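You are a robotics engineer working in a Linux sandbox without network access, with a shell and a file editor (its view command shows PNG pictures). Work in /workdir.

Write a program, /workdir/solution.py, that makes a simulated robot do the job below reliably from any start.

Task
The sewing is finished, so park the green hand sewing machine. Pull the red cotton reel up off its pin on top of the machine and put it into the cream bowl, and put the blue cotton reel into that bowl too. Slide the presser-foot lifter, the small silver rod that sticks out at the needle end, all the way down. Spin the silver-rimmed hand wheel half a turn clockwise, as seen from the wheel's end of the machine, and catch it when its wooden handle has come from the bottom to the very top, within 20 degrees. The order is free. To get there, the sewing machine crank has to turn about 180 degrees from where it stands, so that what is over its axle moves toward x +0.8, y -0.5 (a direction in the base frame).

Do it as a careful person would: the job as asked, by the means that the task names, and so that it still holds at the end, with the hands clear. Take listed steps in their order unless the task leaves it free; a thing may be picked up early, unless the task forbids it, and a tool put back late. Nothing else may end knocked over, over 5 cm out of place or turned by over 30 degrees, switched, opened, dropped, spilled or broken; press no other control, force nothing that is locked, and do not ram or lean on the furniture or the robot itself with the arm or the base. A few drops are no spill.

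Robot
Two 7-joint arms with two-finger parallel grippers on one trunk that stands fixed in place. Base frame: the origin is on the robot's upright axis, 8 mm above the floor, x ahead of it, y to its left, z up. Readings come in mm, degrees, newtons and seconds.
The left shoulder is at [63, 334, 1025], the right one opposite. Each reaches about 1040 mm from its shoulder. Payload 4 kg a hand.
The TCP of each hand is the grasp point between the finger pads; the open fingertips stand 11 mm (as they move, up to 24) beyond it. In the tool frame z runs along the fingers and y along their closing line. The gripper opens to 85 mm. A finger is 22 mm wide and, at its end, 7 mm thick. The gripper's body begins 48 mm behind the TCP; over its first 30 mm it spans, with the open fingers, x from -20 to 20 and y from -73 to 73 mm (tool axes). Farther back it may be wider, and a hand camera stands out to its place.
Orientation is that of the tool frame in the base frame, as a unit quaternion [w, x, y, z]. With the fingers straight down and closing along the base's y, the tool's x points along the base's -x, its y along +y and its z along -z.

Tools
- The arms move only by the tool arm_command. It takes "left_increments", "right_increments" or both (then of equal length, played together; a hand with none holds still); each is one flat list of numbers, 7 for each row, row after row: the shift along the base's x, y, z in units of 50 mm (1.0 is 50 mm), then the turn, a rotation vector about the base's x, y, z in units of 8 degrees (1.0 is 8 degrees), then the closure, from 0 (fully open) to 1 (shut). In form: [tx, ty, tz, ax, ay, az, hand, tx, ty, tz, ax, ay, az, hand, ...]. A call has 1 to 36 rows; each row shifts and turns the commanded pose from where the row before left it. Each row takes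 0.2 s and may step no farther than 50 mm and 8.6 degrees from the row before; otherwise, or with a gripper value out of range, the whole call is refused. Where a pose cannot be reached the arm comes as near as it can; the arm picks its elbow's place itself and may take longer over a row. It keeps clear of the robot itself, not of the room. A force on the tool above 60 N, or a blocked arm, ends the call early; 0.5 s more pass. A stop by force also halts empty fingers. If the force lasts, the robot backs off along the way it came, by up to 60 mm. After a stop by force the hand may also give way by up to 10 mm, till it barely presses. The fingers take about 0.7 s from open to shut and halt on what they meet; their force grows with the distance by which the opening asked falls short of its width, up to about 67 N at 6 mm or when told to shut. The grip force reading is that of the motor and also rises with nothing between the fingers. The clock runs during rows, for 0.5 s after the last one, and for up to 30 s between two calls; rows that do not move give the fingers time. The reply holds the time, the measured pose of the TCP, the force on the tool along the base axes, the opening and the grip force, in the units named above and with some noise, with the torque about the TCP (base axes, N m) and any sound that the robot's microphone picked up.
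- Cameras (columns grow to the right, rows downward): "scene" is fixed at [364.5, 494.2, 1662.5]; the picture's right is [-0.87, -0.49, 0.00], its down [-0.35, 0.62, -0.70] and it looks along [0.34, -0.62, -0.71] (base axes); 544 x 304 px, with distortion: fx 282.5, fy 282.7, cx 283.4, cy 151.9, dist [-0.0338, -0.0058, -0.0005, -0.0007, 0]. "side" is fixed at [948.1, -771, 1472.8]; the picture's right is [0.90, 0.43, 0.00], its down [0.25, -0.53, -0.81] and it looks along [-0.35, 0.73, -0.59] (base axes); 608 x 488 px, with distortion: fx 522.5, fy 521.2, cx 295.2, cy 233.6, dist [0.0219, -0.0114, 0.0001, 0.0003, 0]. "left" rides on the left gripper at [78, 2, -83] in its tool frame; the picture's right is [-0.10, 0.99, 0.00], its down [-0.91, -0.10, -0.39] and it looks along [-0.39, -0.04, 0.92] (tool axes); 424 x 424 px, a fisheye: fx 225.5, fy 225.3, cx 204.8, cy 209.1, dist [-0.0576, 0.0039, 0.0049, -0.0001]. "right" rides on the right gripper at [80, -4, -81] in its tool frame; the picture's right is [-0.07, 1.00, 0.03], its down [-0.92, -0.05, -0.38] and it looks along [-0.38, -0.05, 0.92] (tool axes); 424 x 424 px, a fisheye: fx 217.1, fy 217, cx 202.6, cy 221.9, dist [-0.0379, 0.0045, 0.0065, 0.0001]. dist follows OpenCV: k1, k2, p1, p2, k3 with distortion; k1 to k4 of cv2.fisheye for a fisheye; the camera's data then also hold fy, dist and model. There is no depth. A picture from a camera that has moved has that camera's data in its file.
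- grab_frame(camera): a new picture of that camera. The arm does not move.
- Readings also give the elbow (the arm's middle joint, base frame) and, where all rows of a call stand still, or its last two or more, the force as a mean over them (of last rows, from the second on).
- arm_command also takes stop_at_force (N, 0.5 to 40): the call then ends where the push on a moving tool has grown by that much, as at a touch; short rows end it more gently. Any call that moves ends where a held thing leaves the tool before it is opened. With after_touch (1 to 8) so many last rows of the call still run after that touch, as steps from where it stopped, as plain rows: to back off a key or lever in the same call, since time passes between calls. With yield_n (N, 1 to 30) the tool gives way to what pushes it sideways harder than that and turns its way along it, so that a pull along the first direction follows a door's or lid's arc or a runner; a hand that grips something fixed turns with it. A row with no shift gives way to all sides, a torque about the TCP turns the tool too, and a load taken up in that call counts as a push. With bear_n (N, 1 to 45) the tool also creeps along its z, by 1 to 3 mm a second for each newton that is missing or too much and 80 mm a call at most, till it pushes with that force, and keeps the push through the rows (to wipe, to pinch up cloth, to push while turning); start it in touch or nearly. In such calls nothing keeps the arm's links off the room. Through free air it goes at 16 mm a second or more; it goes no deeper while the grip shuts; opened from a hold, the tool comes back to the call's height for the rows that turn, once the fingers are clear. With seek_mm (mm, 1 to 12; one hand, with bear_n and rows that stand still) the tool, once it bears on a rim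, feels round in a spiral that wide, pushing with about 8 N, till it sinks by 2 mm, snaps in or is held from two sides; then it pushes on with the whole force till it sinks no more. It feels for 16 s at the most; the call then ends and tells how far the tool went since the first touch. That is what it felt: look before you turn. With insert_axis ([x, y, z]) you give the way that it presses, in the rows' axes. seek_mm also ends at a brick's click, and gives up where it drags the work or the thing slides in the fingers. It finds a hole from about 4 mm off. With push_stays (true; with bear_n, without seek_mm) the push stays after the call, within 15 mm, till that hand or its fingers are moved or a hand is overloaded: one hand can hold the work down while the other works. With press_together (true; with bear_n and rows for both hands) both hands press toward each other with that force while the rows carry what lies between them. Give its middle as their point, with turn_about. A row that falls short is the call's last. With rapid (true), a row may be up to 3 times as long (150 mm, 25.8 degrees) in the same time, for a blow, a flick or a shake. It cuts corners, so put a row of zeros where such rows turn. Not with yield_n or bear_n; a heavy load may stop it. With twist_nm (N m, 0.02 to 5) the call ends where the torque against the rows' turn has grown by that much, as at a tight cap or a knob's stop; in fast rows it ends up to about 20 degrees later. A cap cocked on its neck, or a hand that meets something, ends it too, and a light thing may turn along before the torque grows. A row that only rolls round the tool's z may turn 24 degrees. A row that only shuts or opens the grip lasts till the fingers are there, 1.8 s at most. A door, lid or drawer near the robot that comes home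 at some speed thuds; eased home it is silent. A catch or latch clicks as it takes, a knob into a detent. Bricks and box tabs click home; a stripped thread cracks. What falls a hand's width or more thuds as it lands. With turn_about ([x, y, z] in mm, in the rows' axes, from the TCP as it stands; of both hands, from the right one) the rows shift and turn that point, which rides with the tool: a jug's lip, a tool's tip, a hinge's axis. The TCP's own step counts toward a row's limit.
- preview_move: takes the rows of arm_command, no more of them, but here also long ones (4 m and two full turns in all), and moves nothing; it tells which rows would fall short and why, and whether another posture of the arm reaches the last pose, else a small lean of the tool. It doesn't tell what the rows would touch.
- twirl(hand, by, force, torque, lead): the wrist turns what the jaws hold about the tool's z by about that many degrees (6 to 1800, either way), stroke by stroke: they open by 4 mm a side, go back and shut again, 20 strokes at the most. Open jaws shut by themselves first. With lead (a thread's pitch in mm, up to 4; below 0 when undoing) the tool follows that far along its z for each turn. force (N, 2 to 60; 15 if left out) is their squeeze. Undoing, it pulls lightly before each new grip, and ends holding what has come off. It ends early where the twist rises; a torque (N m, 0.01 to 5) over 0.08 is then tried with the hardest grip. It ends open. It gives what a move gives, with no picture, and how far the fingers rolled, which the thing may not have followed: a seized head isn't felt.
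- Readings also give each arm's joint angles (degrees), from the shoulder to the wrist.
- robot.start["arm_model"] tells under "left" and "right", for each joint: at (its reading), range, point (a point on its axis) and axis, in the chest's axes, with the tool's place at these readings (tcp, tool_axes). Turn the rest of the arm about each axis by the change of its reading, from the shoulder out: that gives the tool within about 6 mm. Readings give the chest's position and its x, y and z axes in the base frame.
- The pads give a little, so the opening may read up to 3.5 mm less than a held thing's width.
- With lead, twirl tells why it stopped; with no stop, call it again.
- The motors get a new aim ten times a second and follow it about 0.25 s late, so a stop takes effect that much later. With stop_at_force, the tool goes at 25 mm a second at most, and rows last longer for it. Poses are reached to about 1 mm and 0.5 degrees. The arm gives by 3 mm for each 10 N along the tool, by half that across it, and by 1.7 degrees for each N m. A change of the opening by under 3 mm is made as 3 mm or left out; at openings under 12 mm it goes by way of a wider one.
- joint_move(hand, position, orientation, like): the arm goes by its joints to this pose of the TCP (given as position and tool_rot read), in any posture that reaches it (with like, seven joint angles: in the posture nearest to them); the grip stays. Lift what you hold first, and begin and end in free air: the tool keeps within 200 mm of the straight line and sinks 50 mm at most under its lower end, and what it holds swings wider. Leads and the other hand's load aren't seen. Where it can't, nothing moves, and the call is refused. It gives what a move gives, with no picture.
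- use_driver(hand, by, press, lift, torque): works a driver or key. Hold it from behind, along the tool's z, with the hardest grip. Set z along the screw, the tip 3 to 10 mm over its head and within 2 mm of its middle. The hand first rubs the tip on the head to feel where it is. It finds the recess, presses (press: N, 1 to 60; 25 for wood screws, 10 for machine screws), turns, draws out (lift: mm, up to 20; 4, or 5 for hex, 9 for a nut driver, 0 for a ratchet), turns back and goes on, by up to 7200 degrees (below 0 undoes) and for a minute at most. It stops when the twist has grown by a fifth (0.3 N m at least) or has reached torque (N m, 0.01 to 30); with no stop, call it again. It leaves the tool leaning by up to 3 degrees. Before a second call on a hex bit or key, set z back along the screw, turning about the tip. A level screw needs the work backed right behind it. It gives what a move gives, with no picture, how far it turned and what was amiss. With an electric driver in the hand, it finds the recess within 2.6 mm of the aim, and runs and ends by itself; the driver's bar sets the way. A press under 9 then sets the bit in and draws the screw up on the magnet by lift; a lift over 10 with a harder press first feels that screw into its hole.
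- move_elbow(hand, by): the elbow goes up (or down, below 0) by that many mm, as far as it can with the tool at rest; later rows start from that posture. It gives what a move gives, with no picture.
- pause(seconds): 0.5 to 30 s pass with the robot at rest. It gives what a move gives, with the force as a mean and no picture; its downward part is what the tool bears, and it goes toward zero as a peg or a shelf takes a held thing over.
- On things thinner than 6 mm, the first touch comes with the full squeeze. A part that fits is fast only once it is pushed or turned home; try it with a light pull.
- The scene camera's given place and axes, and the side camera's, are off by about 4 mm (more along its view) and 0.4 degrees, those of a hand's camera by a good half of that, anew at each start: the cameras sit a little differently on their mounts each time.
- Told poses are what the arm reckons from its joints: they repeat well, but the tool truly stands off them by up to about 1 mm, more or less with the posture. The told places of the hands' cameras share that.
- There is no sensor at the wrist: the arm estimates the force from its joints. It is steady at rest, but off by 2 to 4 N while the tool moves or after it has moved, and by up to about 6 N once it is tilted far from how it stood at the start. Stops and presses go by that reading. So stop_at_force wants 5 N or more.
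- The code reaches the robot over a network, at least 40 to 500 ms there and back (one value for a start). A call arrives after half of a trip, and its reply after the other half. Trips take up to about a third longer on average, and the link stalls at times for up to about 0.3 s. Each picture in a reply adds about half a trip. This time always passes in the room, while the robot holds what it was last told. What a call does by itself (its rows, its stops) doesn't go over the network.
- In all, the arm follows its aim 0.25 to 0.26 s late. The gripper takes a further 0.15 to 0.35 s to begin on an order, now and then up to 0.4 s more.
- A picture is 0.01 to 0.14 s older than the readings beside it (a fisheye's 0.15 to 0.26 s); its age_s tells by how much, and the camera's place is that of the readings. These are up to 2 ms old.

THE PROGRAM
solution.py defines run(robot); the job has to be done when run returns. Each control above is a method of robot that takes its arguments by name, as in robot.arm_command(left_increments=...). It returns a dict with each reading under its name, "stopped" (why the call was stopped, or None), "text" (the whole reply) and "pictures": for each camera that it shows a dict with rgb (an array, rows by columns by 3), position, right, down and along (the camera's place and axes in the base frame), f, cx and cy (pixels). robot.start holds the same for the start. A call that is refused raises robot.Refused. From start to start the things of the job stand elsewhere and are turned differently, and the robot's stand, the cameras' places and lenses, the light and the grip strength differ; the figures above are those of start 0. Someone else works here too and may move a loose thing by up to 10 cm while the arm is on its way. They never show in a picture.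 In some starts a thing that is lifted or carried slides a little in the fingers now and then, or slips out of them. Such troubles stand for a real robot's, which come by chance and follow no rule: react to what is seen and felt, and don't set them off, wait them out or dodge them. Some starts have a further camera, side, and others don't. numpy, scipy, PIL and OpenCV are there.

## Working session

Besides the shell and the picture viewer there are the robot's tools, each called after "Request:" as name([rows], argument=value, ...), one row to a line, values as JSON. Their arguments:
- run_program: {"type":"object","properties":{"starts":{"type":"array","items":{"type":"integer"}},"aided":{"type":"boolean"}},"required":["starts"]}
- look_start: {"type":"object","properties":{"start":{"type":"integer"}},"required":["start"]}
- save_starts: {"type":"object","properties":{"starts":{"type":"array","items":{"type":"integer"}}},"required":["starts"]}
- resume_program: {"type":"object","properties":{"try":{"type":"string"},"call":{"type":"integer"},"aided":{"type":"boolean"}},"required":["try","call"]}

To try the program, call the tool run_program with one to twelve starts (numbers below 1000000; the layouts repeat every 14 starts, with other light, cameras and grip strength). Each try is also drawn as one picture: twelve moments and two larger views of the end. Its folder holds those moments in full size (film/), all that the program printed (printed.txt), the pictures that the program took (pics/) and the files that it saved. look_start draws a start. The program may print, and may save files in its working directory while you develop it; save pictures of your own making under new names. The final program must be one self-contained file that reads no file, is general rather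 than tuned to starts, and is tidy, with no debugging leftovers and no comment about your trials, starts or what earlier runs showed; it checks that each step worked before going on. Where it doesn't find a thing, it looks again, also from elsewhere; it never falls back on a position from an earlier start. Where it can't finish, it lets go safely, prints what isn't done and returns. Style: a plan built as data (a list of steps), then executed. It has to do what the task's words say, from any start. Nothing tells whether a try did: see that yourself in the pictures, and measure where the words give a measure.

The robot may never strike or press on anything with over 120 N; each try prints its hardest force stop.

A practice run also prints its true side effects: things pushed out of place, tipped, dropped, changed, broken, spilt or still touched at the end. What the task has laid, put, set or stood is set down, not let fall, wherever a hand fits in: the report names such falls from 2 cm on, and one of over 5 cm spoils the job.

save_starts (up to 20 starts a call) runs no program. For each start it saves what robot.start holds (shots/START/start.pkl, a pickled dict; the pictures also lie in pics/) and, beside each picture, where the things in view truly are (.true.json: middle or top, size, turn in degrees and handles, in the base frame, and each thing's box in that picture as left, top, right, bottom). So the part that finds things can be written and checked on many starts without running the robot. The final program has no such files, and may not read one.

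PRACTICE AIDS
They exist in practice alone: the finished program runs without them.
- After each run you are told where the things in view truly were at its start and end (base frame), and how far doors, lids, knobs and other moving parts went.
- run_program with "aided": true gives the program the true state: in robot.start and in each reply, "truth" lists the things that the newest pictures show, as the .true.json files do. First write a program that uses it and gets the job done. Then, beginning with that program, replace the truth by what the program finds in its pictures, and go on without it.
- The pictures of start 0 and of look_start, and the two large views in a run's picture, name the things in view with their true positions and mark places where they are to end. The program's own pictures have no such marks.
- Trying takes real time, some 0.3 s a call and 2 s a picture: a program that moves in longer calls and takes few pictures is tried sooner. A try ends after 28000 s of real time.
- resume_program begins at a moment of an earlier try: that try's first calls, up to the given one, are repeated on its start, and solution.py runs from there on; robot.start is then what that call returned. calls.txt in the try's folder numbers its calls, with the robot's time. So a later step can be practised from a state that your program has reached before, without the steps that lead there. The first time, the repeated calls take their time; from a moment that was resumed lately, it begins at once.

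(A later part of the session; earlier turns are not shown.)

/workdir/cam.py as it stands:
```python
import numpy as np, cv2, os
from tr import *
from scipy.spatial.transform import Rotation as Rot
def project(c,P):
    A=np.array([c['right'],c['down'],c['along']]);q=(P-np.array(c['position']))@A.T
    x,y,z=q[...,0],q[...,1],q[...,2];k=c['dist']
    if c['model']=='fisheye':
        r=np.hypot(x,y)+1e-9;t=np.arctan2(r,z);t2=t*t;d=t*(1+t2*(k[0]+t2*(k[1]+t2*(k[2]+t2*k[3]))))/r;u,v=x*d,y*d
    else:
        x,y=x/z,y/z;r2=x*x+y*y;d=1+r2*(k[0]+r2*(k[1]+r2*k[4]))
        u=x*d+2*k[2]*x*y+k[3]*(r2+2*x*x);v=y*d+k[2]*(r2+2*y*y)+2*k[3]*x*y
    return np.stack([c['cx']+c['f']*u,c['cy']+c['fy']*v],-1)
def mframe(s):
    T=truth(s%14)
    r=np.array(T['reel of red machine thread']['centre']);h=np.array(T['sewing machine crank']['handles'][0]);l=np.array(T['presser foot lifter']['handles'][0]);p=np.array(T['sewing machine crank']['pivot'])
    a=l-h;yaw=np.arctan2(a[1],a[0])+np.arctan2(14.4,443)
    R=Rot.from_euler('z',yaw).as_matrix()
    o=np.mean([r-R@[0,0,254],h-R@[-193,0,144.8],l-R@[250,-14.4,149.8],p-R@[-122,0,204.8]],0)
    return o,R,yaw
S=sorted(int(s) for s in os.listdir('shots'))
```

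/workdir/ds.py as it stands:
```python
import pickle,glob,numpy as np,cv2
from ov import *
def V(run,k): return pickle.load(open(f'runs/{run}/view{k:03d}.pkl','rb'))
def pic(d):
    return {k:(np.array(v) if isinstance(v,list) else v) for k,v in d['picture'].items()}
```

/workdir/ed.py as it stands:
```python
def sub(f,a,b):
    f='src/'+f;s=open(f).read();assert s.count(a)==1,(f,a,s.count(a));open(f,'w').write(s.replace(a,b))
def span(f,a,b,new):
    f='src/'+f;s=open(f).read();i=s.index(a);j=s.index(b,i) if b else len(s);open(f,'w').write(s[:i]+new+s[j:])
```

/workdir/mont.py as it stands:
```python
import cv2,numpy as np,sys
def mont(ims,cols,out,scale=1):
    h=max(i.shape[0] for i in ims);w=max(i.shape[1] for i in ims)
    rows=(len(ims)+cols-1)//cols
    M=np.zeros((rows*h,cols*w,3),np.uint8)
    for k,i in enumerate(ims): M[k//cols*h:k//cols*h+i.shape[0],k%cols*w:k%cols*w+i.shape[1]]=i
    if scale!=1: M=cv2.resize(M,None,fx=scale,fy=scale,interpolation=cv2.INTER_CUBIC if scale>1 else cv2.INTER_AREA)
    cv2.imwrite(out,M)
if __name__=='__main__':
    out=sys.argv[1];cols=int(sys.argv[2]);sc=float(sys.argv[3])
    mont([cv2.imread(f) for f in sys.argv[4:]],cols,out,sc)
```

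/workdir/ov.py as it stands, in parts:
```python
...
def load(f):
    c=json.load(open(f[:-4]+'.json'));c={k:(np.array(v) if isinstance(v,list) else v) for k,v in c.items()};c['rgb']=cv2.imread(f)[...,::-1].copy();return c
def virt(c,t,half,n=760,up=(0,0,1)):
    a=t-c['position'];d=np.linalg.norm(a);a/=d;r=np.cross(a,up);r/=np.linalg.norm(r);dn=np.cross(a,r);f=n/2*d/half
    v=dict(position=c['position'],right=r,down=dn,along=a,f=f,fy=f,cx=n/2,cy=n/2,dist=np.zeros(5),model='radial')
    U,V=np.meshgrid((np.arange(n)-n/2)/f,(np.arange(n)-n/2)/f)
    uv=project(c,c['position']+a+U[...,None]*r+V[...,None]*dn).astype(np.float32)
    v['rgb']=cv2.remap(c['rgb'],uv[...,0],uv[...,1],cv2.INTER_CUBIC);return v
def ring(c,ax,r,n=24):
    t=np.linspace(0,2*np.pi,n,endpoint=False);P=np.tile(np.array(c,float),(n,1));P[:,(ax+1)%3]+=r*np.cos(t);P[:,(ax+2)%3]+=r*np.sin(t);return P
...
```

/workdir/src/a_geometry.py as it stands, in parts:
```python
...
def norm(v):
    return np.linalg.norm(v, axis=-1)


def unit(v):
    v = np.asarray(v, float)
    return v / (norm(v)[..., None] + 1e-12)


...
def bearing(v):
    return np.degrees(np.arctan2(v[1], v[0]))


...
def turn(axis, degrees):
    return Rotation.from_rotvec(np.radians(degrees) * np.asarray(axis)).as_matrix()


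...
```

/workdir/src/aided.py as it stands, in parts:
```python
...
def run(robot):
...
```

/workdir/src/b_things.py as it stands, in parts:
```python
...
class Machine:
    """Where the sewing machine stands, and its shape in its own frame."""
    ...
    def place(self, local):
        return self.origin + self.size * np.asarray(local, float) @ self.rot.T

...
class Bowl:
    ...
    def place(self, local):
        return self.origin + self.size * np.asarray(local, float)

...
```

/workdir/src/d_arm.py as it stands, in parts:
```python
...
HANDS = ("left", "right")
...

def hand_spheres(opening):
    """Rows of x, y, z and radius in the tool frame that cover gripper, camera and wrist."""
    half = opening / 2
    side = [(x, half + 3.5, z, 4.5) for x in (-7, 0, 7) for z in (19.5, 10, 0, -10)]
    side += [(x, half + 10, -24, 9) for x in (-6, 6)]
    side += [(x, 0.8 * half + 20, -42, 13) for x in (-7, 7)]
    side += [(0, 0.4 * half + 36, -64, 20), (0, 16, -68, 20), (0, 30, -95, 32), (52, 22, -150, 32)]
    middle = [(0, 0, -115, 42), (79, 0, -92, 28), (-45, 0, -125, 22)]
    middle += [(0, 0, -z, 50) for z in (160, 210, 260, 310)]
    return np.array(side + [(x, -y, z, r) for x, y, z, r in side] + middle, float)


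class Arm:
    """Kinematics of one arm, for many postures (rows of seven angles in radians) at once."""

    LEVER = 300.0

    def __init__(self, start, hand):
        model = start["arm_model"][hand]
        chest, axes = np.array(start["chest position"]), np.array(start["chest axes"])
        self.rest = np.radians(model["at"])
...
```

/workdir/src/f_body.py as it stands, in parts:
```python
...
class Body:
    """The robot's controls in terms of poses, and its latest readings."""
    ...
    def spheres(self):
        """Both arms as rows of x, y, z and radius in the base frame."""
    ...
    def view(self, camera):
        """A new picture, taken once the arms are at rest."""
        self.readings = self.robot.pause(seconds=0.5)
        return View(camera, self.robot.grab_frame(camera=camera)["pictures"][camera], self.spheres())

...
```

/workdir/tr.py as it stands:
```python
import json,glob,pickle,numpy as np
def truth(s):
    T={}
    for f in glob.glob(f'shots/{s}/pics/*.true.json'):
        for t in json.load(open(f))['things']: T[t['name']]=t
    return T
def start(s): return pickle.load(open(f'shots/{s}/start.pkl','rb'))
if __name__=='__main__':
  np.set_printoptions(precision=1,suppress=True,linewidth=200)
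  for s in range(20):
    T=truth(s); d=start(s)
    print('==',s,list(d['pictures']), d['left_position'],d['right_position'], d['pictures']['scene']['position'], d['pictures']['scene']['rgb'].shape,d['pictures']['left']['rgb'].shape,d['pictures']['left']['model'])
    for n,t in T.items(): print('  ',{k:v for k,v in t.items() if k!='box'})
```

View /workdir/v/a.png

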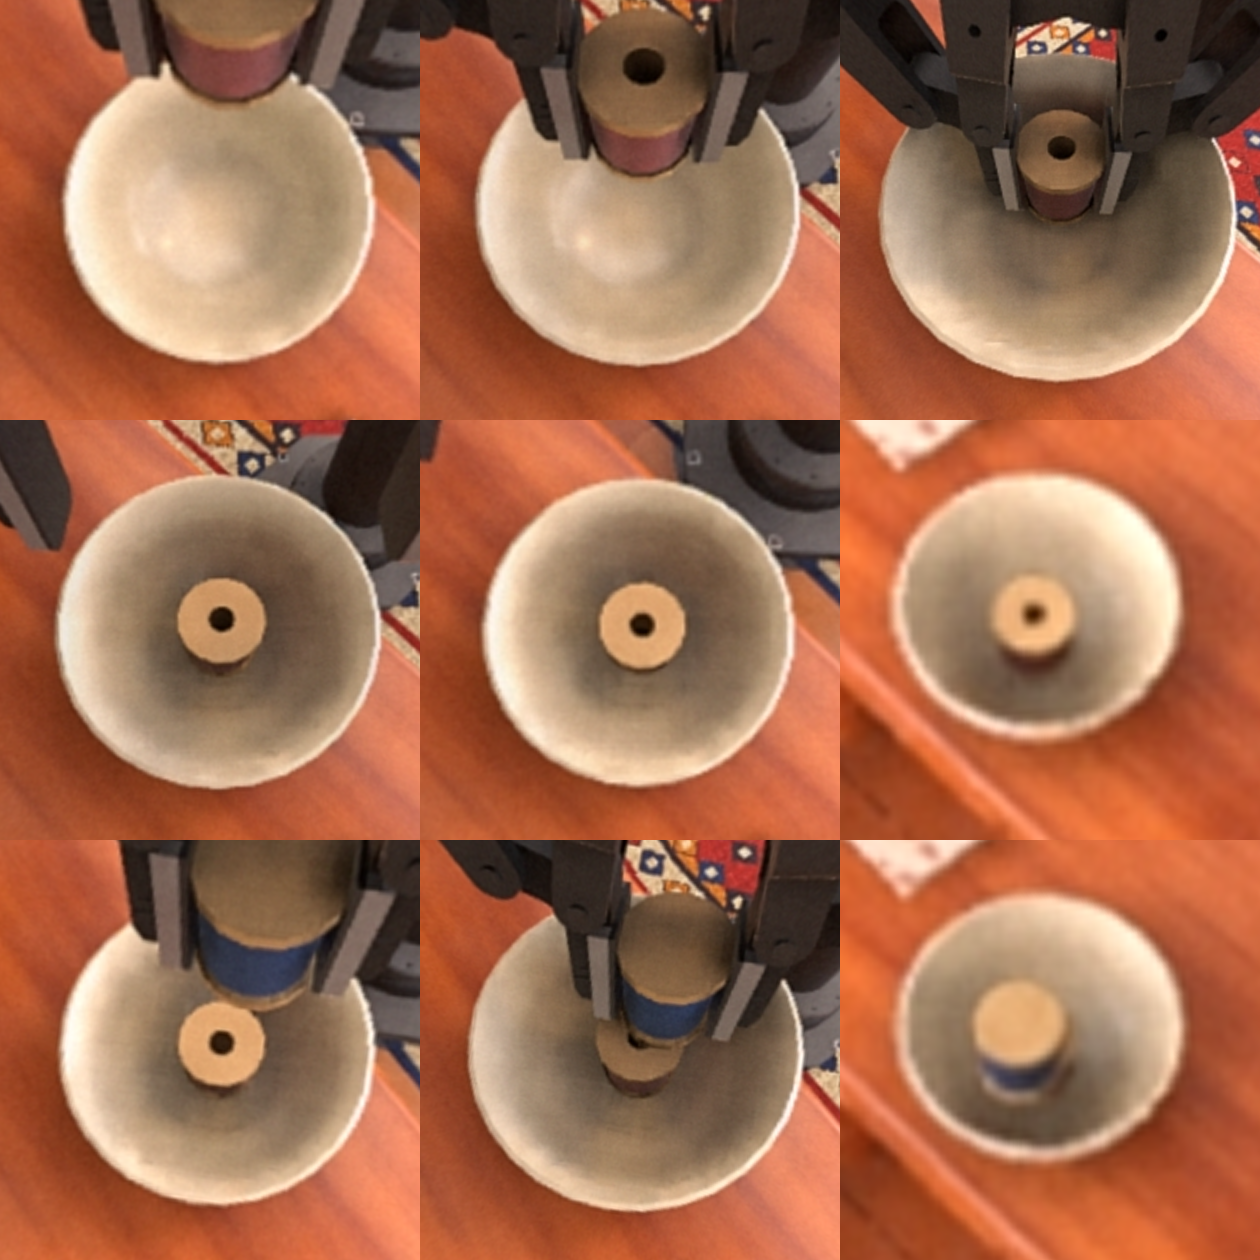

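```bash
cd /workdir; python3 - <<'E'
from ds import *
np.set_printoptions(precision=1,suppress=True,linewidth=200)
for s in (0,1,3,5,9,10):
  print('start',s)
  for k in (7,8,15,16,18):
    d=V(f'007_start{s}',k);T=d['truth'];B=T['sugar basin'];b=np.array(B['centre'],float);b[2]=B['foot_top_z'][0]
    out=[]
    for n in ('reel of red machine thread','cotton reel'):
        p=np.array(T[n]['centre'])-b
        out.append(f"{p} r{np.hypot(*p[:2]):.0f} tilt {T[n]['tilt']} foot {T[n]['foot_top_z'][0]-b[2]}")
    h=d['name'];w,*xyz=d['readings'][h+'_tool_rot'];R=Rot.from_quat([*xyz,w]).as_matrix()
    print(' ',k,d['held'],b,B['size'],B['yaw'],B['tilt'],out[0],'|',out[1] if k>10 else '','| tool tilt %.0f'%np.degrees(np.arccos(-R[2,2])))
E
for s in 0 3 5 9 10; do grep -B1 -A2 -E "pic (7|15) " runs/007_start$s/log.txt | cut -c1-150| grep -v pic; done
```

```text
start 0
  7 red [658. 193. 751.] [110.0, 105.0, 51.0] -152.0 0 [ -7. -15.  39.] r17 tilt 0 foot 21.0 |  | tool tilt 36
  8 None [658. 193. 751.] [110.0, 105.0, 51.0] -152.0 0 [-6.  2. 22.] r6 tilt 0 foot 4.0 |  | tool tilt 36
  15 blue [658. 193. 751.] [110.0, 105.0, 51.0] -152.0 0 [-6.  2. 22.] r6 tilt 0 foot 4.0 | [  2. -15.  64.] r15 tilt 0 foot 43.0 | tool tilt 24
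  16 None [658. 193. 751.] [110.0, 105.0, 51.0] -152.0 0 [-10.  10.  22.] r14 tilt 0 foot 4.0 | [ 14. -20.  47.] r24 tilt 42 foot 18.0 | tool tilt 24
  18 None [658. 193. 751.] [110.0, 105.0, 51.0] -152.0 0 [-10.  10.  22.] r14 tilt 0 foot 4.0 | [ 14. -20.  47.] r24 tilt 42 foot 18.0 | tool tilt 21
start 1
  7 red [571.  73. 758.] [110.0, 105.0, 51.0] 175.0 0 [-13.  -8.  29.] r15 tilt 0 foot 11.0 |  | tool tilt 12
  8 None [570.  72. 758.] [110.0, 105.0, 51.0] 176.0 0 [-2.  0. 22.] r2 tilt 0 foot 4.0 |  | tool tilt 12
  15 blue [571.  73. 758.] [110.0, 105.0, 51.0] 175.0 0 [-2.  0. 22.] r2 tilt 0 foot 4.0 | [-16.  -3.  61.] r16 tilt 0 foot 40.0 | tool tilt 12
  16 None [571.  73. 758.] [110.0, 105.0, 51.0] 175.0 0 [-2.  0. 22.] r2 tilt 0 foot 4.0 | [-16.  -3.  61.] r16 tilt 0 foot 40.0 | tool tilt 12
  18 None [571.  73. 758.] [110.0, 105.0, 51.0] 175.0 0 [-2.  0. 22.] r2 tilt 0 foot 4.0 | [-16.  -3.  61.] r16 tilt 0 foot 40.0 | tool tilt 21
start 3
  7 red [241. 588. 753.] [110.0, 105.0, 51.0] 135.0 0 [-13.   9.  27.] r16 tilt 0 foot 9.0 |  | tool tilt 12
  8 None [240. 588. 753.] [110.0, 105.0, 51.0] 135.0 0 [-8.  3. 22.] r9 tilt 0 foot 4.0 |  | tool tilt 12
  15 blue [240. 588. 753.] [110.0, 105.0, 51.0] 135.0 0 [-8.  3. 22.] r9 tilt 0 foot 4.0 | [23. 11. 52.] r25 tilt 0 foot 31.0 | tool tilt 0
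  16 None [240. 588. 753.] [110.0, 105.0, 51.0] 135.0 0 [-17.  -4.  24.] r17 tilt 11 foot 3.0 | [13.  1. 28.] r13 tilt 14 foot 3.0 | tool tilt 0
  18 None [240. 588. 753.] [110.0, 105.0, 51.0] 135.0 0 [-17.  -4.  24.] r17 tilt 11 foot 3.0 | [13.  1. 28.] r13 tilt 14 foot 3.0 | tool tilt 21
start 5
  7 red [ 794. -150.  765.] [110.0, 105.0, 51.0] 28.0 0 [-12. -11.  37.] r16 tilt 0 foot 19.0 |  | tool tilt 36
  8 None [ 794. -150.  765.] [110.0, 105.0, 51.0] 28.0 0 [-1. -5. 22.] r5 tilt 0 foot 4.0 |  | tool tilt 36
  15 blue [ 794. -150.  765.] [110.0, 105.0, 51.0] 28.0 0 [-1. -5. 22.] r5 tilt 0 foot 4.0 | [-12. -11.  63.] r16 tilt 0 foot 42.0 | tool tilt 24
  16 None [ 793. -150.  765.] [110.0, 105.0, 51.0] 28.0 0 [14.  3. 22.] r14 tilt 0 foot 4.0 | [-22. -15.  47.] r27 tilt 42 foot 20.0 | tool tilt 24
  18 None [ 793. -150.  765.] [110.0, 105.0, 51.0] 28.0 0 [14.  3. 22.] r14 tilt 0 foot 4.0 | [-22. -15.  47.] r27 tilt 42 foot 20.0 | tool tilt 21
start 9
  7 red [709. 253. 758.] [110.0, 105.0, 51.0] 18.0 0 [11. 10. 37.] r15 tilt 0 foot 19.0 |  | tool tilt 46
  8 None [709. 253. 758.] [110.0, 105.0, 51.0] 18.0 0 [ 1.  1. 22.] r1 tilt 0 foot 4.0 |  | tool tilt 46
  15 blue [709. 253. 758.] [110.0, 105.0, 51.0] 18.0 0 [ 1.  1. 22.] r1 tilt 0 foot 4.0 | [16.  6. 63.] r17 tilt 0 foot 42.0 | tool tilt 24
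  16 None [709. 253. 758.] [110.0, 105.0, 51.0] 18.0 0 [-8. -2. 22.] r8 tilt 0 foot 4.0 | [26.  7. 49.] r27 tilt 44 foot 22.0 | tool tilt 24
  18 None [709. 253. 758.] [110.0, 105.0, 51.0] 18.0 0 [-8. -2. 22.] r8 tilt 0 foot 4.0 | [26.  7. 49.] r27 tilt 44 foot 22.0 | tool tilt 21
start 10
  7 red [ 530. -395.  763.] [110.0, 105.0, 51.0] -110.0 0 [-11.   9.  26.] r14 tilt 0 foot 7.0 |  | tool tilt 12
  8 None [ 530. -395.  763.] [110.0, 105.0, 51.0] -110.0 0 [-10.   7.  22.] r12 tilt 0 foot 4.0 |  | tool tilt 12
  15 blue [ 530. -395.  763.] [110.0, 105.0, 51.0] -110.0 0 [-10.   7.  22.] r12 tilt 0 foot 4.0 | [22. -3. 40.] r22 tilt 0 foot 19.0 | tool tilt 0
  16 None [ 530. -395.  763.] [110.0, 105.0, 51.0] -110.0 0 [-12.   8.  22.] r14 tilt 2 foot 4.0 | [15. -3. 30.] r15 tilt 9 foot 7.0 | tool tilt 0
  18 None [ 530. -395.  763.] [110.0, 105.0, 51.0] -110.0 0 [-12.   8.  22.] r14 tilt 2 foot 4.0 | [15. -3. 30.] r15 tilt 9 foot 7.0 | tool tilt 21
  62.5 arm r [297.  334.   49.4] F [-0.9 -1.4  0.5] w 32.0 q [ 21  64 -25  63  -5  28  48] 
  65.3 arm r [296.9 334.   49.6] F [-0.9 -1.   0.1] w 43.2 q [ 21  64 -25  63  -5  28  48] 
  67.6 arm r [297.2 334.  105.3] F [-0.6 -0.2 -2.2] w 43.2 q [ 22  59 -24  61  -5  34  46] 
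--
 121.0 arm r [303.  327.2  76.1] F [ 0.5 -1.8 -0.3] w 31.3 q [ 46  61  16  52 -20  45  12] 
 123.8 arm r [303.  327.4  76.5] F [ 0.4 -1.7 -0.2] w 42.3 q [ 46  61  16  52 -20  45  12] 
 126.2 arm r [303.3 327.6 131.9] F [ 0.  -0.4 -2.8] w 42.3 q [ 46  58  16  48 -19  52  11] 
  69.3 arm l [311.7 302.   37.9] F [0.  0.1 0.5] w 29.4 q [-76  31  -9 128 -17  25 120] 
  72.0 arm l [311.7 302.   38. ] F [0.1 0.2 0.6] w 40.3 q [-76  31  -9 128 -17  25 120] 
  74.2 arm l [312.  302.6  93.3] F [ 0.4  0.9 -0.1] w 40.9 q [-75  22  -7 126 -15  36 116] 
--
 132.7 arm l [282.4 280.9  65.7] F [0.7 1.6 0.9] w 31.9 q [-51  26   2 125  -2  29  32] 
 135.1 arm l [282.5 280.8  65.8] F [0.7 1.7 0.9] w 43.1 q [-51  26   2 125  -2  29  32] 
 137.2 arm l [282.6 281.1 120.7] F [0.8 0.6 0.3] w 43.1 q [-51  19   3 121  -2  40  31] 
  63.8 arm r [424.4 219.4  47.1] F [ 2.5 -1.5 -0.4] w 30.8 q [ -9  59 -25  73  -7  24  50] 
  66.4 arm r [424.6 219.1  47.7] F [ 2.5 -1.7 -0.3] w 42.1 q [ -9  59 -25  73  -7  24  50] 
  68.6 arm r [424.3 218.9 103.5] F [ 1.3 -0.9 -0.9] w 42.1 q [ -8  54 -25  71  -7  30  47] 
--
 121.7 arm r [424.8 218.9  75.8] F [ 1.7 -0.2  0.3] w 30.8 q [  9  56   5  59 -25  48  51] 
 124.4 arm r [424.9 218.8  76.1] F [ 1.5 -0.2  0.3] w 42.1 q [  9  56   5  59 -25  48  51] 
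 126.7 arm r [424.1 219.1 131.3] F [ 0.7  0.2 -0.6] w 42.1 q [  9  53   6  56 -24  54  48] 
  57.9 arm r [243.3 263.3  48.2] F [-1.5 -2.  -0.5] w 29.6 q [40 68 -5 52 12 14 -8] 
  60.3 arm r [243.3 263.3  48.4] F [-1.5 -1.9 -0.4] w 41.0 q [40 68 -5 52 12 14 -8] 
  62.5 arm r [242.5 263.6 104.2] F [-0.3 -3.4  0. ] w 41.0 q [40 64 -6 51 12 19 -7] 
--
 115.0 arm l [243.3 259.   74.9] F [-2.2  0.7 -2.2] w 30.8 q [ 7 46  3 85 -7 26  8] 
 117.4 arm l [243.3 258.9  75.2] F [-1.6  0.4 -2.5] w 41.4 q [ 8 46  4 85 -7 26  7] 
 119.7 arm l [242.9 258.7 130. ] F [-0.7  0.2 -0.7] w 41.4 q [ 8 41  4 82 -7 33  6] 
  59.8 arm r [313.8 318.8  36.3] F [1.5 1.3 1.4] w 30.4 q [ -6  35  -5 113  24  24 -57] 
  62.2 arm r [313.8 318.8  36.4] F [1.5 1.4 1.5] w 41.3 q [ -6  35  -5 113  24  24 -57] 
  64.3 arm r [313.7 318.9  91.2] F [ 0.2  1.3 -1.2] w 41.3 q [-10  29 -10 110  22  33 -54] 
--
 111.4 arm r [344.2 299.1  52.1] F [-0.6  0.4  0.1] w 31.4 q [-11  41  -5  94   5  46  -4] 
 113.8 arm r [344.4 299.   52.3] F [-0.5  0.5  0.2] w 42.2 q [-11  41  -5  94   5  46  -4] 
 115.9 arm r [344.3 299.7 107.9] F [ 1.1  0.8 -1.8] w 42.2 q [-12  36  -6  91   4  54  -3] 
```

```bash
cd /workdir; python3 - <<'E'
from ds import *
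ims=[]
for s in (0,1,3,5,9,10):
  for k in (1,2):
    ims.append(pic(V(f'007_start{s}',k))['rgb'][...,::-1])
mont(ims,4,'v/a.png')
ims=[]
for s in (0,1,2,3,4,6,7,8,11,13,900013,1003):
    p=start(s)['pictures']['scene'];ims.append(cv2.resize(p['rgb'][...,::-1],(544,int(544*p['rgb'].shape[0]/p['rgb'].shape[1]))));print(s,p['rgb'].shape,p['f'],p['model'],{k:(v['rgb'].shape[:2],round(v['f']),v['model']) for k,v in start(s)['pictures'].items()})
mont(ims,3,'v/b.png')
E
```

```text
0 (304, 544, 3) 282.5 radial {'scene': ((304, 544), 282, 'radial'), 'right': ((424, 424), 217, 'fisheye'), 'left': ((424, 424), 226, 'fisheye'), 'side': ((488, 608), 522, 'radial')}
1 (304, 544, 3) 322.8 radial {'scene': ((304, 544), 323, 'radial'), 'right': ((424, 424), 212, 'fisheye'), 'left': ((424, 424), 229, 'fisheye'), 'side': ((488, 608), 650, 'radial')}
2 (304, 544, 3) 352.5 radial {'scene': ((304, 544), 352, 'radial'), 'right': ((424, 424), 215, 'fisheye'), 'left': ((424, 424), 218, 'fisheye'), 'side': ((488, 608), 463, 'radial')}
3 (304, 544, 3) 409.1 radial {'scene': ((304, 544), 409, 'radial'), 'right': ((424, 424), 238, 'fisheye'), 'left': ((424, 424), 240, 'fisheye'), 'side': ((488, 608), 465, 'radial')}
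4 (304, 544, 3) 308.6 radial {'scene': ((304, 544), 309, 'radial'), 'right': ((424, 424), 216, 'fisheye'), 'left': ((424, 424), 233, 'fisheye'), 'side': ((488, 608), 546, 'radial')}
6 (304, 544, 3) 405.0 radial {'scene': ((304, 544), 405, 'radial'), 'right': ((424, 424), 238, 'fisheye'), 'left': ((424, 424), 224, 'fisheye'), 'side': ((488, 608), 644, 'radial')}
7 (304, 544, 3) 281.3 radial {'scene': ((304, 544), 281, 'radial'), 'right': ((424, 424), 234, 'fisheye'), 'left': ((424, 424), 230, 'fisheye'), 'side': ((488, 608), 633, 'radial')}
8 (304, 544, 3) 281.4 radial {'scene': ((304, 544), 281, 'radial'), 'right': ((424, 424), 233, 'fisheye'), 'left': ((424, 424), 234, 'fisheye'), 'side': ((488, 608), 634, 'radial')}
11 (304, 544, 3) 394.9 radial {'scene': ((304, 544), 395, 'radial'), 'right': ((424, 424), 215, 'fisheye'), 'left': ((424, 424), 220, 'fisheye'), 'side': ((488, 608), 517, 'radial')}
13 (304, 544, 3) 302.1 radial {'scene': ((304, 544), 302, 'radial'), 'right': ((424, 424), 242, 'fisheye'), 'left': ((424, 424), 230, 'fisheye'), 'side': ((488, 608), 473, 'radial')}
900013 (304, 544, 3) 294.1 radial {'scene': ((304, 544), 294, 'radial'), 'right': ((424, 424), 228, 'fisheye'), 'left': ((424, 424), 233, 'fisheye'), 'side': ((488, 608), 670, 'radial')}
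1003 (304, 544, 3) 321.7 radial {'scene': ((304, 544), 322, 'radial'), 'right': ((424, 424), 223, 'fisheye'), 'left': ((424, 424), 236, 'fisheye'), 'side': ((488, 608), 501, 'radial')}
```

View /workdir/v/a.png

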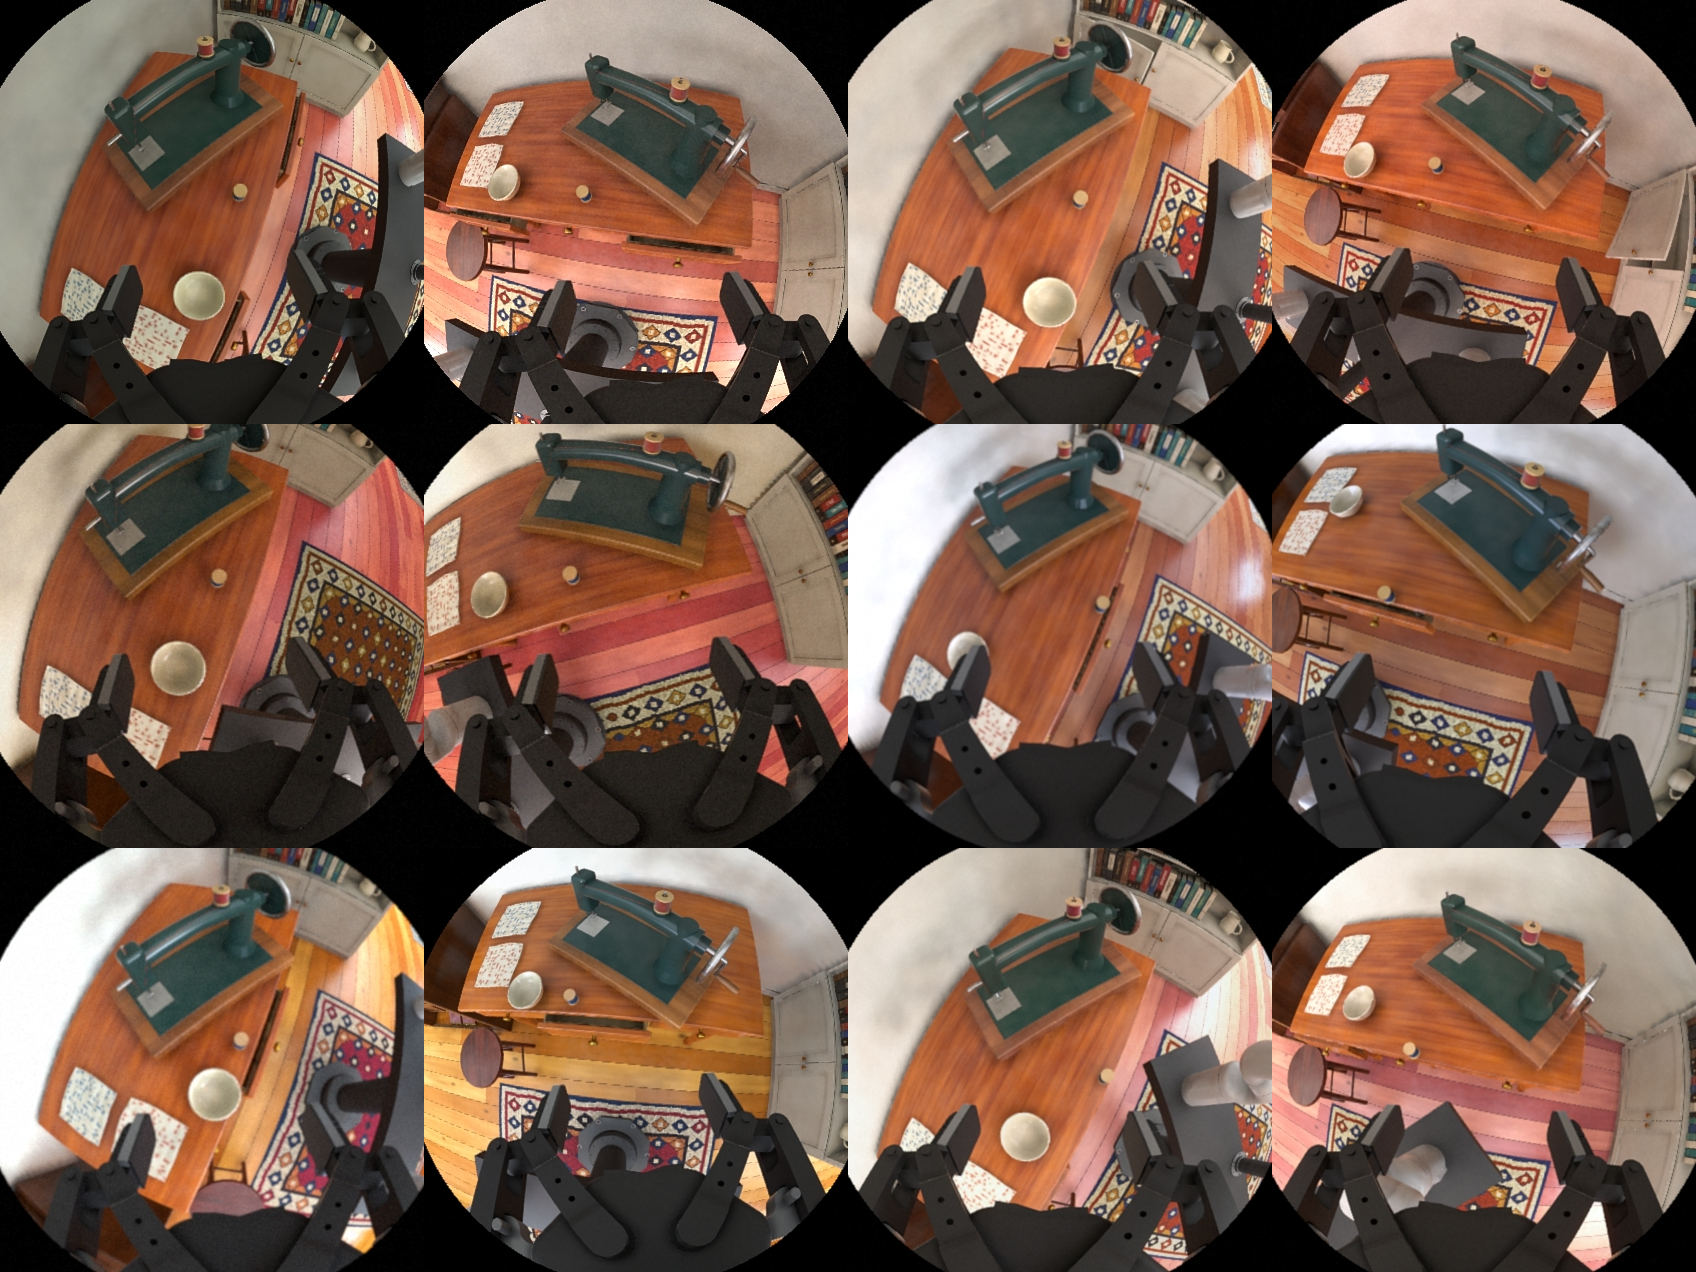

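View /workdir/v/b.png

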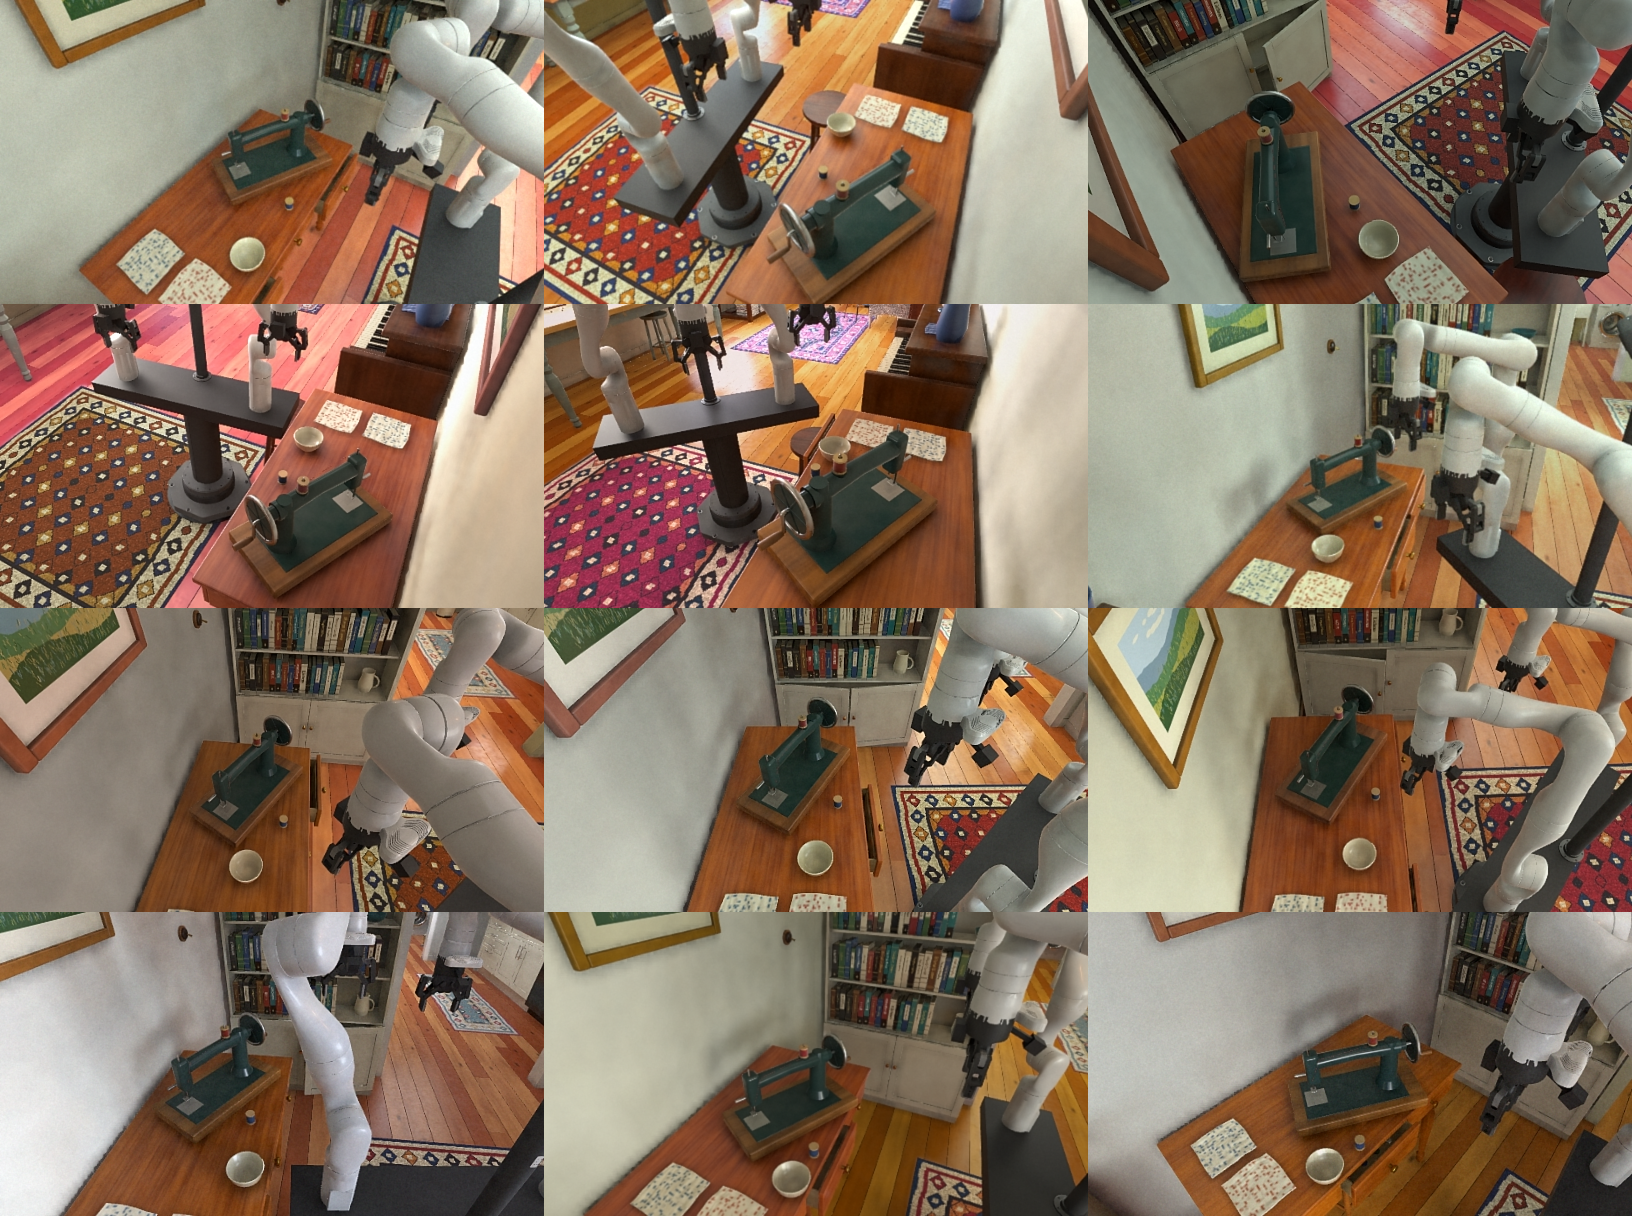

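```bash
cd /workdir; python3 - <<'E'
from ed import *
span('d_arm.py','def hand_spheres','class Arm','''def finger_reach(opening):
    """How far the fingertips stand beyond the TCP; they swing forward as they close."""
    return np.sqrt(57.2 ** 2 - (opening / 2 - 5) ** 2) - 32.3


def hand_spheres(opening):
    """Rows of x, y, z and radius in the tool frame that cover gripper, camera and wrist."""
    half, tip = opening / 2, finger_reach(opening)
    side = [(x, half + 3.7, tip - back, 4.5) for x in (-7, 0, 7) for back in (4, 11, 18, 26, 34)]
    side += [(0, half + 8, tip - 25, 7), (0, half + 12, tip - 35, 8), (0, half + 18, tip - 43, 8)]
    side += [(x, half + 8, tip - 46, 7.5) for x in (-13, 0, 13)]
    side += [(x, half + 25, tip - 51, 7.5) for x in (-7, 7)]
    side += [(x, 0.7 * half + 10, -46, 12) for x in (-9, 9)]
    side += [(0, 0.7 * half + 35, tip - 67, 13), (0, 0.3 * half + 49, -66, 14), (0, 52, -82, 18)]
    side += [(0, 18, -70, 21), (0, 30, -100, 32), (52, 22, -150, 32)]
    middle = [(0, 0, -115, 42), (79, 0, -92, 28), (-45, 0, -125, 22)]
    middle += [(0, 0, -z, 50) for z in (160, 210, 260, 310)]
    return np.array(side + [(x, -y, z, r) for x, y, z, r in side] + middle, float)


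''')
E
cat > src/c1_view.py <<'E'
# ---------------------------------------------------------------------------------- pictures


class View:
    """One picture with its camera; spheres are the robot's parts that may hide things in it."""

    def __init__(self, camera, picture, spheres):
        self.camera, self.spheres = camera, spheres
        self.rgb = np.asarray(picture["rgb"], np.float32)
        self.eye = np.array(picture["position"], float)
        self.axes = unit([picture["right"], picture["down"], picture["along"]])
        self.focal = np.array([picture["f"], picture.get("fy", picture["f"])])
        self.centre = np.array([picture["cx"], picture["cy"]])
        self.lens = np.pad(np.array(picture.get("dist", ()), float), (0, 5))
        self.fisheye = picture.get("model") == "fisheye"

    def project(self, points):
        """Columns and rows of the points; far outside the picture for those out of view."""
        x, y, z = np.moveaxis((points - self.eye) @ self.axes.T, -1, 0)
        k, across = self.lens, np.hypot(x, y) + 1e-9
        angle = np.arctan2(across, z)
        if self.fisheye:
            s = np.minimum(angle, 1.4) ** 2
            scale = angle * (1 + s * (k[0] + s * (k[1] + s * (k[2] + s * k[3])))) / across
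            u, v = x * scale, y * scale
        else:
            slope = np.tan(np.minimum(angle, 1.3))
            x, y, s = x * slope / across, y * slope / across, np.minimum(slope, 1.4) ** 2
            scale = 1 + s * (k[0] + s * (k[1] + s * k[4])) + 2 * (k[2] * y + k[3] * x)
            u, v = x * scale + k[3] * s, y * scale + k[2] * s
        return self.centre + self.focal * np.stack([u, v], -1)

    def pixel_size(self, points):
        return norm(points - self.eye) / self.focal[0]

    def silhouette(self, solids):
        """Mask of the convex solids, each given by its corner points."""
        mask = np.zeros(self.rgb.shape[:2], np.uint8)
        for solid in solids:
            cv2.fillConvexPoly(mask, cv2.convexHull(np.int32(16 * self.project(solid))), 1, shift=4)
        return mask

    @cached_property
    def hidden(self):
        """Mask of the robot and of the black corners that a fisheye leaves."""
        discs = [ring(centre, centre - self.eye, radius, 12)
                 for centre, radius in zip(self.spheres[:, :3], self.spheres[:, 3])
                 if (centre - self.eye) @ self.axes[2] > radius]
        corners = cv2.morphologyEx(np.uint8(cv2.blur(self.rgb, (3, 3)).max(2) < 9), cv2.MORPH_OPEN, np.ones((5, 5)))
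        mask = cv2.morphologyEx(self.silhouette(discs) | corners, cv2.MORPH_CLOSE, np.ones((11, 11)))
        return cv2.dilate(mask, np.ones((9, 9))) > 0

    @cached_property
    def colours(self):
        """Red, green and blue; not a number where hidden."""
        return np.where(self.hidden[..., None], np.float32(np.nan), self.rgb)

    @cached_property
    def tints(self):
        """Logarithms of green over red, of blue over green and of the brightness, all against grey things."""
        red, green, blue = np.log(cv2.GaussianBlur(self.rgb, (0, 0), 0.7) + 8).transpose(2, 0, 1)
        tints = np.dstack([green - red, blue - green, (red + green) / 2])
        shown = tints[~self.hidden][::7]
        greys = shown[(norm(shown[:, :2]) < 0.25) & (shown[:, 2] > np.median(shown[:, 2]))]
        grey = np.median(greys, 0) if len(greys) > 50 else np.float32([0, 0, np.log(160)])
        return np.where(self.hidden[..., None], np.float32(np.nan), tints - grey)

    def read(self, image, points):
        """The image's values where it shows these points."""
        return read_pixels(image, self.project(points))


def read_pixels(image, pixels):
    flat = np.float32(pixels).reshape(-1, 2)
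    table = np.pad(flat, ((0, 1024 - len(flat) % 1024), (0, 0))).reshape(-1, 1024, 2)
    values = cv2.remap(image, table, None, cv2.INTER_LINEAR, borderValue=(np.nan,) * 4)
    return values.reshape(-1, *image.shape[2:])[:len(flat)].reshape(pixels.shape[:-1] + image.shape[2:])


E
cat > lib.py <<'E'
import glob,pickle,time,os
exec(''.join(open(f).read() for f in sorted(glob.glob('src/[a-f]*_*.py'))))
import tr,cam
from mont import mont
from ov import virt
np.set_printoptions(precision=1,suppress=True,linewidth=200)
class Fake:
    def __init__(s,st): s.start=st
def start_views(s): return Body(Fake(tr.start(s))).start_views()
def true_machine(T):
    r=np.array(T['reel of red machine thread']['centre']);h=np.array(T['sewing machine crank']['handles'][0]);l=np.array(T['presser foot lifter']['handles'][0]);p=np.array(T['sewing machine crank']['pivot'])
    yaw=bearing(l-h)+np.degrees(np.arctan2(14.4,443));R=turn(Z,yaw)
    return Machine(np.mean([r-R@[0,0,254],h-R@[-193,0,144.8],l-R@[250,-14.4,149.8],p-R@[-122,0,204.8]],0),yaw)
def TM(s):
    o,R,y=cam.mframe(s);return Machine(o,np.degrees(y))
_b={}
def rv(run,k):
    d=pickle.load(open(f'runs/{run}/view{k:03d}.pkl','rb'));s=int(run.split('start')[1].split('_')[0])
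    if s%14 not in _b: _b[s%14]=Body(Fake(tr.start(s%14)))
    b=_b[s%14];b.readings=d['readings'];v=View(d['name'],d['picture'],b.spheres());v.d=d;v.T=d.get('truth');v.s=s;return v
def crop(v,t,half,n=300,up=(0,0,1)):
    p=dict(rgb=v.rgb.astype(np.uint8),position=v.eye,right=v.axes[0],down=v.axes[1],along=v.axes[2],f=v.focal[0],fy=v.focal[1],cx=v.centre[0],cy=v.centre[1],dist=v.lens,model='fisheye' if v.fisheye else 'radial')
    w=virt(p,np.array(t,float),half,n,up=-v.axes[1]);return View('x',w,np.zeros((0,4))),w['rgb'][...,::-1].copy()
def outline(im,v,solids,col=(0,255,255)):
    for P in solids: cv2.polylines(im,[cv2.convexHull(np.int32(16*v.project(P)))],True,col,1,cv2.LINE_AA,4)
    return im
RUNS=[f'007_start{s}' for s in (0,1,3,5,9,10)]
E
python3 - <<'E'
from lib import *
ims=[]
for v in [rv('007_start1',k) for k in (1,4,7)]+[rv('007_start9',k) for k in (2,15,20)]+[rv('007_start3',19)]+start_views(13)[:1]:
    im=(255*(v.rgb[...,::-1]/255)**.55).astype(np.uint8).copy();t=time.time();c,_=cv2.findContours(np.uint8(v.hidden),cv2.RETR_LIST,cv2.CHAIN_APPROX_NONE);print(time.time()-t);cv2.drawContours(im,c,-1,(0,255,0),1);ims.append(im[:,-424:])
mont(ims,4,'v/a.png',.8)
E
```

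```text
0.016878604888916016
0.011749505996704102
0.010728836059570312
0.014454364776611328
0.01090693473815918
0.015529155731201172
0.015237569808959961
0.017859220504760742
```

View /workdir/v/a.png

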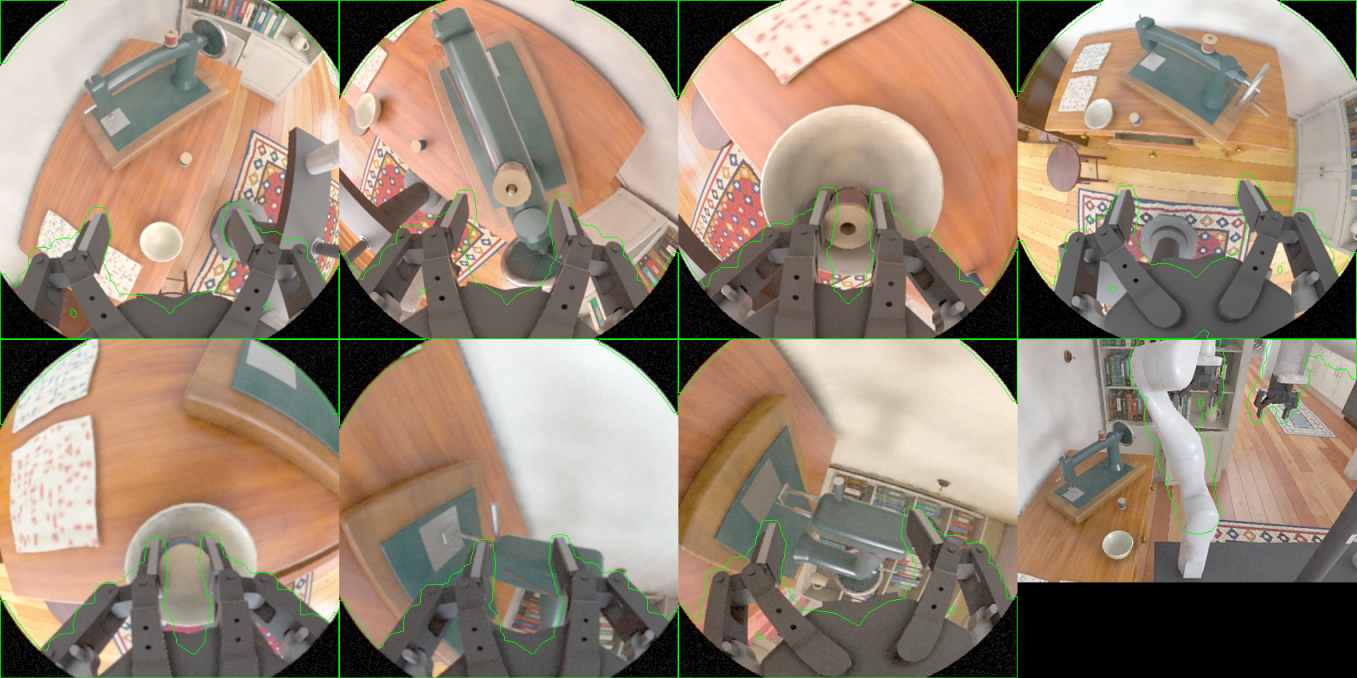

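```bash
cd /workdir; python3 - <<'E'
from lib import *
np.set_printoptions(precision=2)
rows={}
for s in cam.S:
    m=TM(s)
    for v in start_views(s):
        for n,P in dict(bed=[(x,y,49) for x in (20,60,100,140) for y in (-70,70)],col=[(-61,0,z) for z in (80,110,140,170)],base=[(x,110,45) for x in (0,80,160,240)]+[(270,y,45) for y in (-80,80)],desk=[(x,y,0) for x,y in ((180,190),(260,170),(340,60),(350,-40))]).items():
            t=v.read(v.tints,m.place(P))
            if np.isfinite(t).all(): rows.setdefault((n,v.camera in HANDS),[]).append(np.median(t,0))
for k,r in sorted(rows.items()): print(k,len(r),*[np.percentile(np.array(r)[:,i],[0,10,50,90,100]) for i in range(3)])
E
```

```text
('base', False) 119 [-0.52 -0.4  -0.33  0.16  0.22] [-0.61 -0.48 -0.3  -0.02  0.05] [-1.41 -1.16 -0.67 -0.47 -0.31]
('base', True) 58 [-0.43 -0.38 -0.32 -0.27 -0.23] [-0.58 -0.43 -0.33 -0.21 -0.15] [-0.75 -0.67 -0.53 -0.32 -0.17]
('bed', False) 120 [0.01 0.19 0.25 0.34 0.4 ] [-0.14 -0.07 -0.02  0.02  0.09] [-1.68 -1.41 -1.26 -1.08 -0.96]
('bed', True) 66 [0.08 0.17 0.25 0.3  0.37] [-0.11 -0.03  0.01  0.06  0.1 ] [-1.3  -1.2  -0.99 -0.77 -0.7 ]
('col', False) 120 [-0.19 -0.01  0.22  0.34  0.43] [-0.19 -0.14 -0.03  0.03  0.09] [-1.78 -1.61 -1.36 -1.17 -0.76]
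('col', True) 81 [0.14 0.22 0.29 0.36 0.4 ] [-0.08 -0.01  0.04  0.1   0.15] [-1.45 -1.26 -1.07 -0.84 -0.77]
('desk', False) 120 [-0.73 -0.62 -0.53 -0.4  -0.13] [-0.83 -0.56 -0.37 -0.21 -0.07] [-1.11 -0.74 -0.56 -0.43 -0.23]
('desk', True) 78 [-0.65 -0.59 -0.49 -0.4  -0.32] [-0.6  -0.5  -0.33 -0.22 -0.15] [-0.64 -0.55 -0.41 -0.24  0.01]
```

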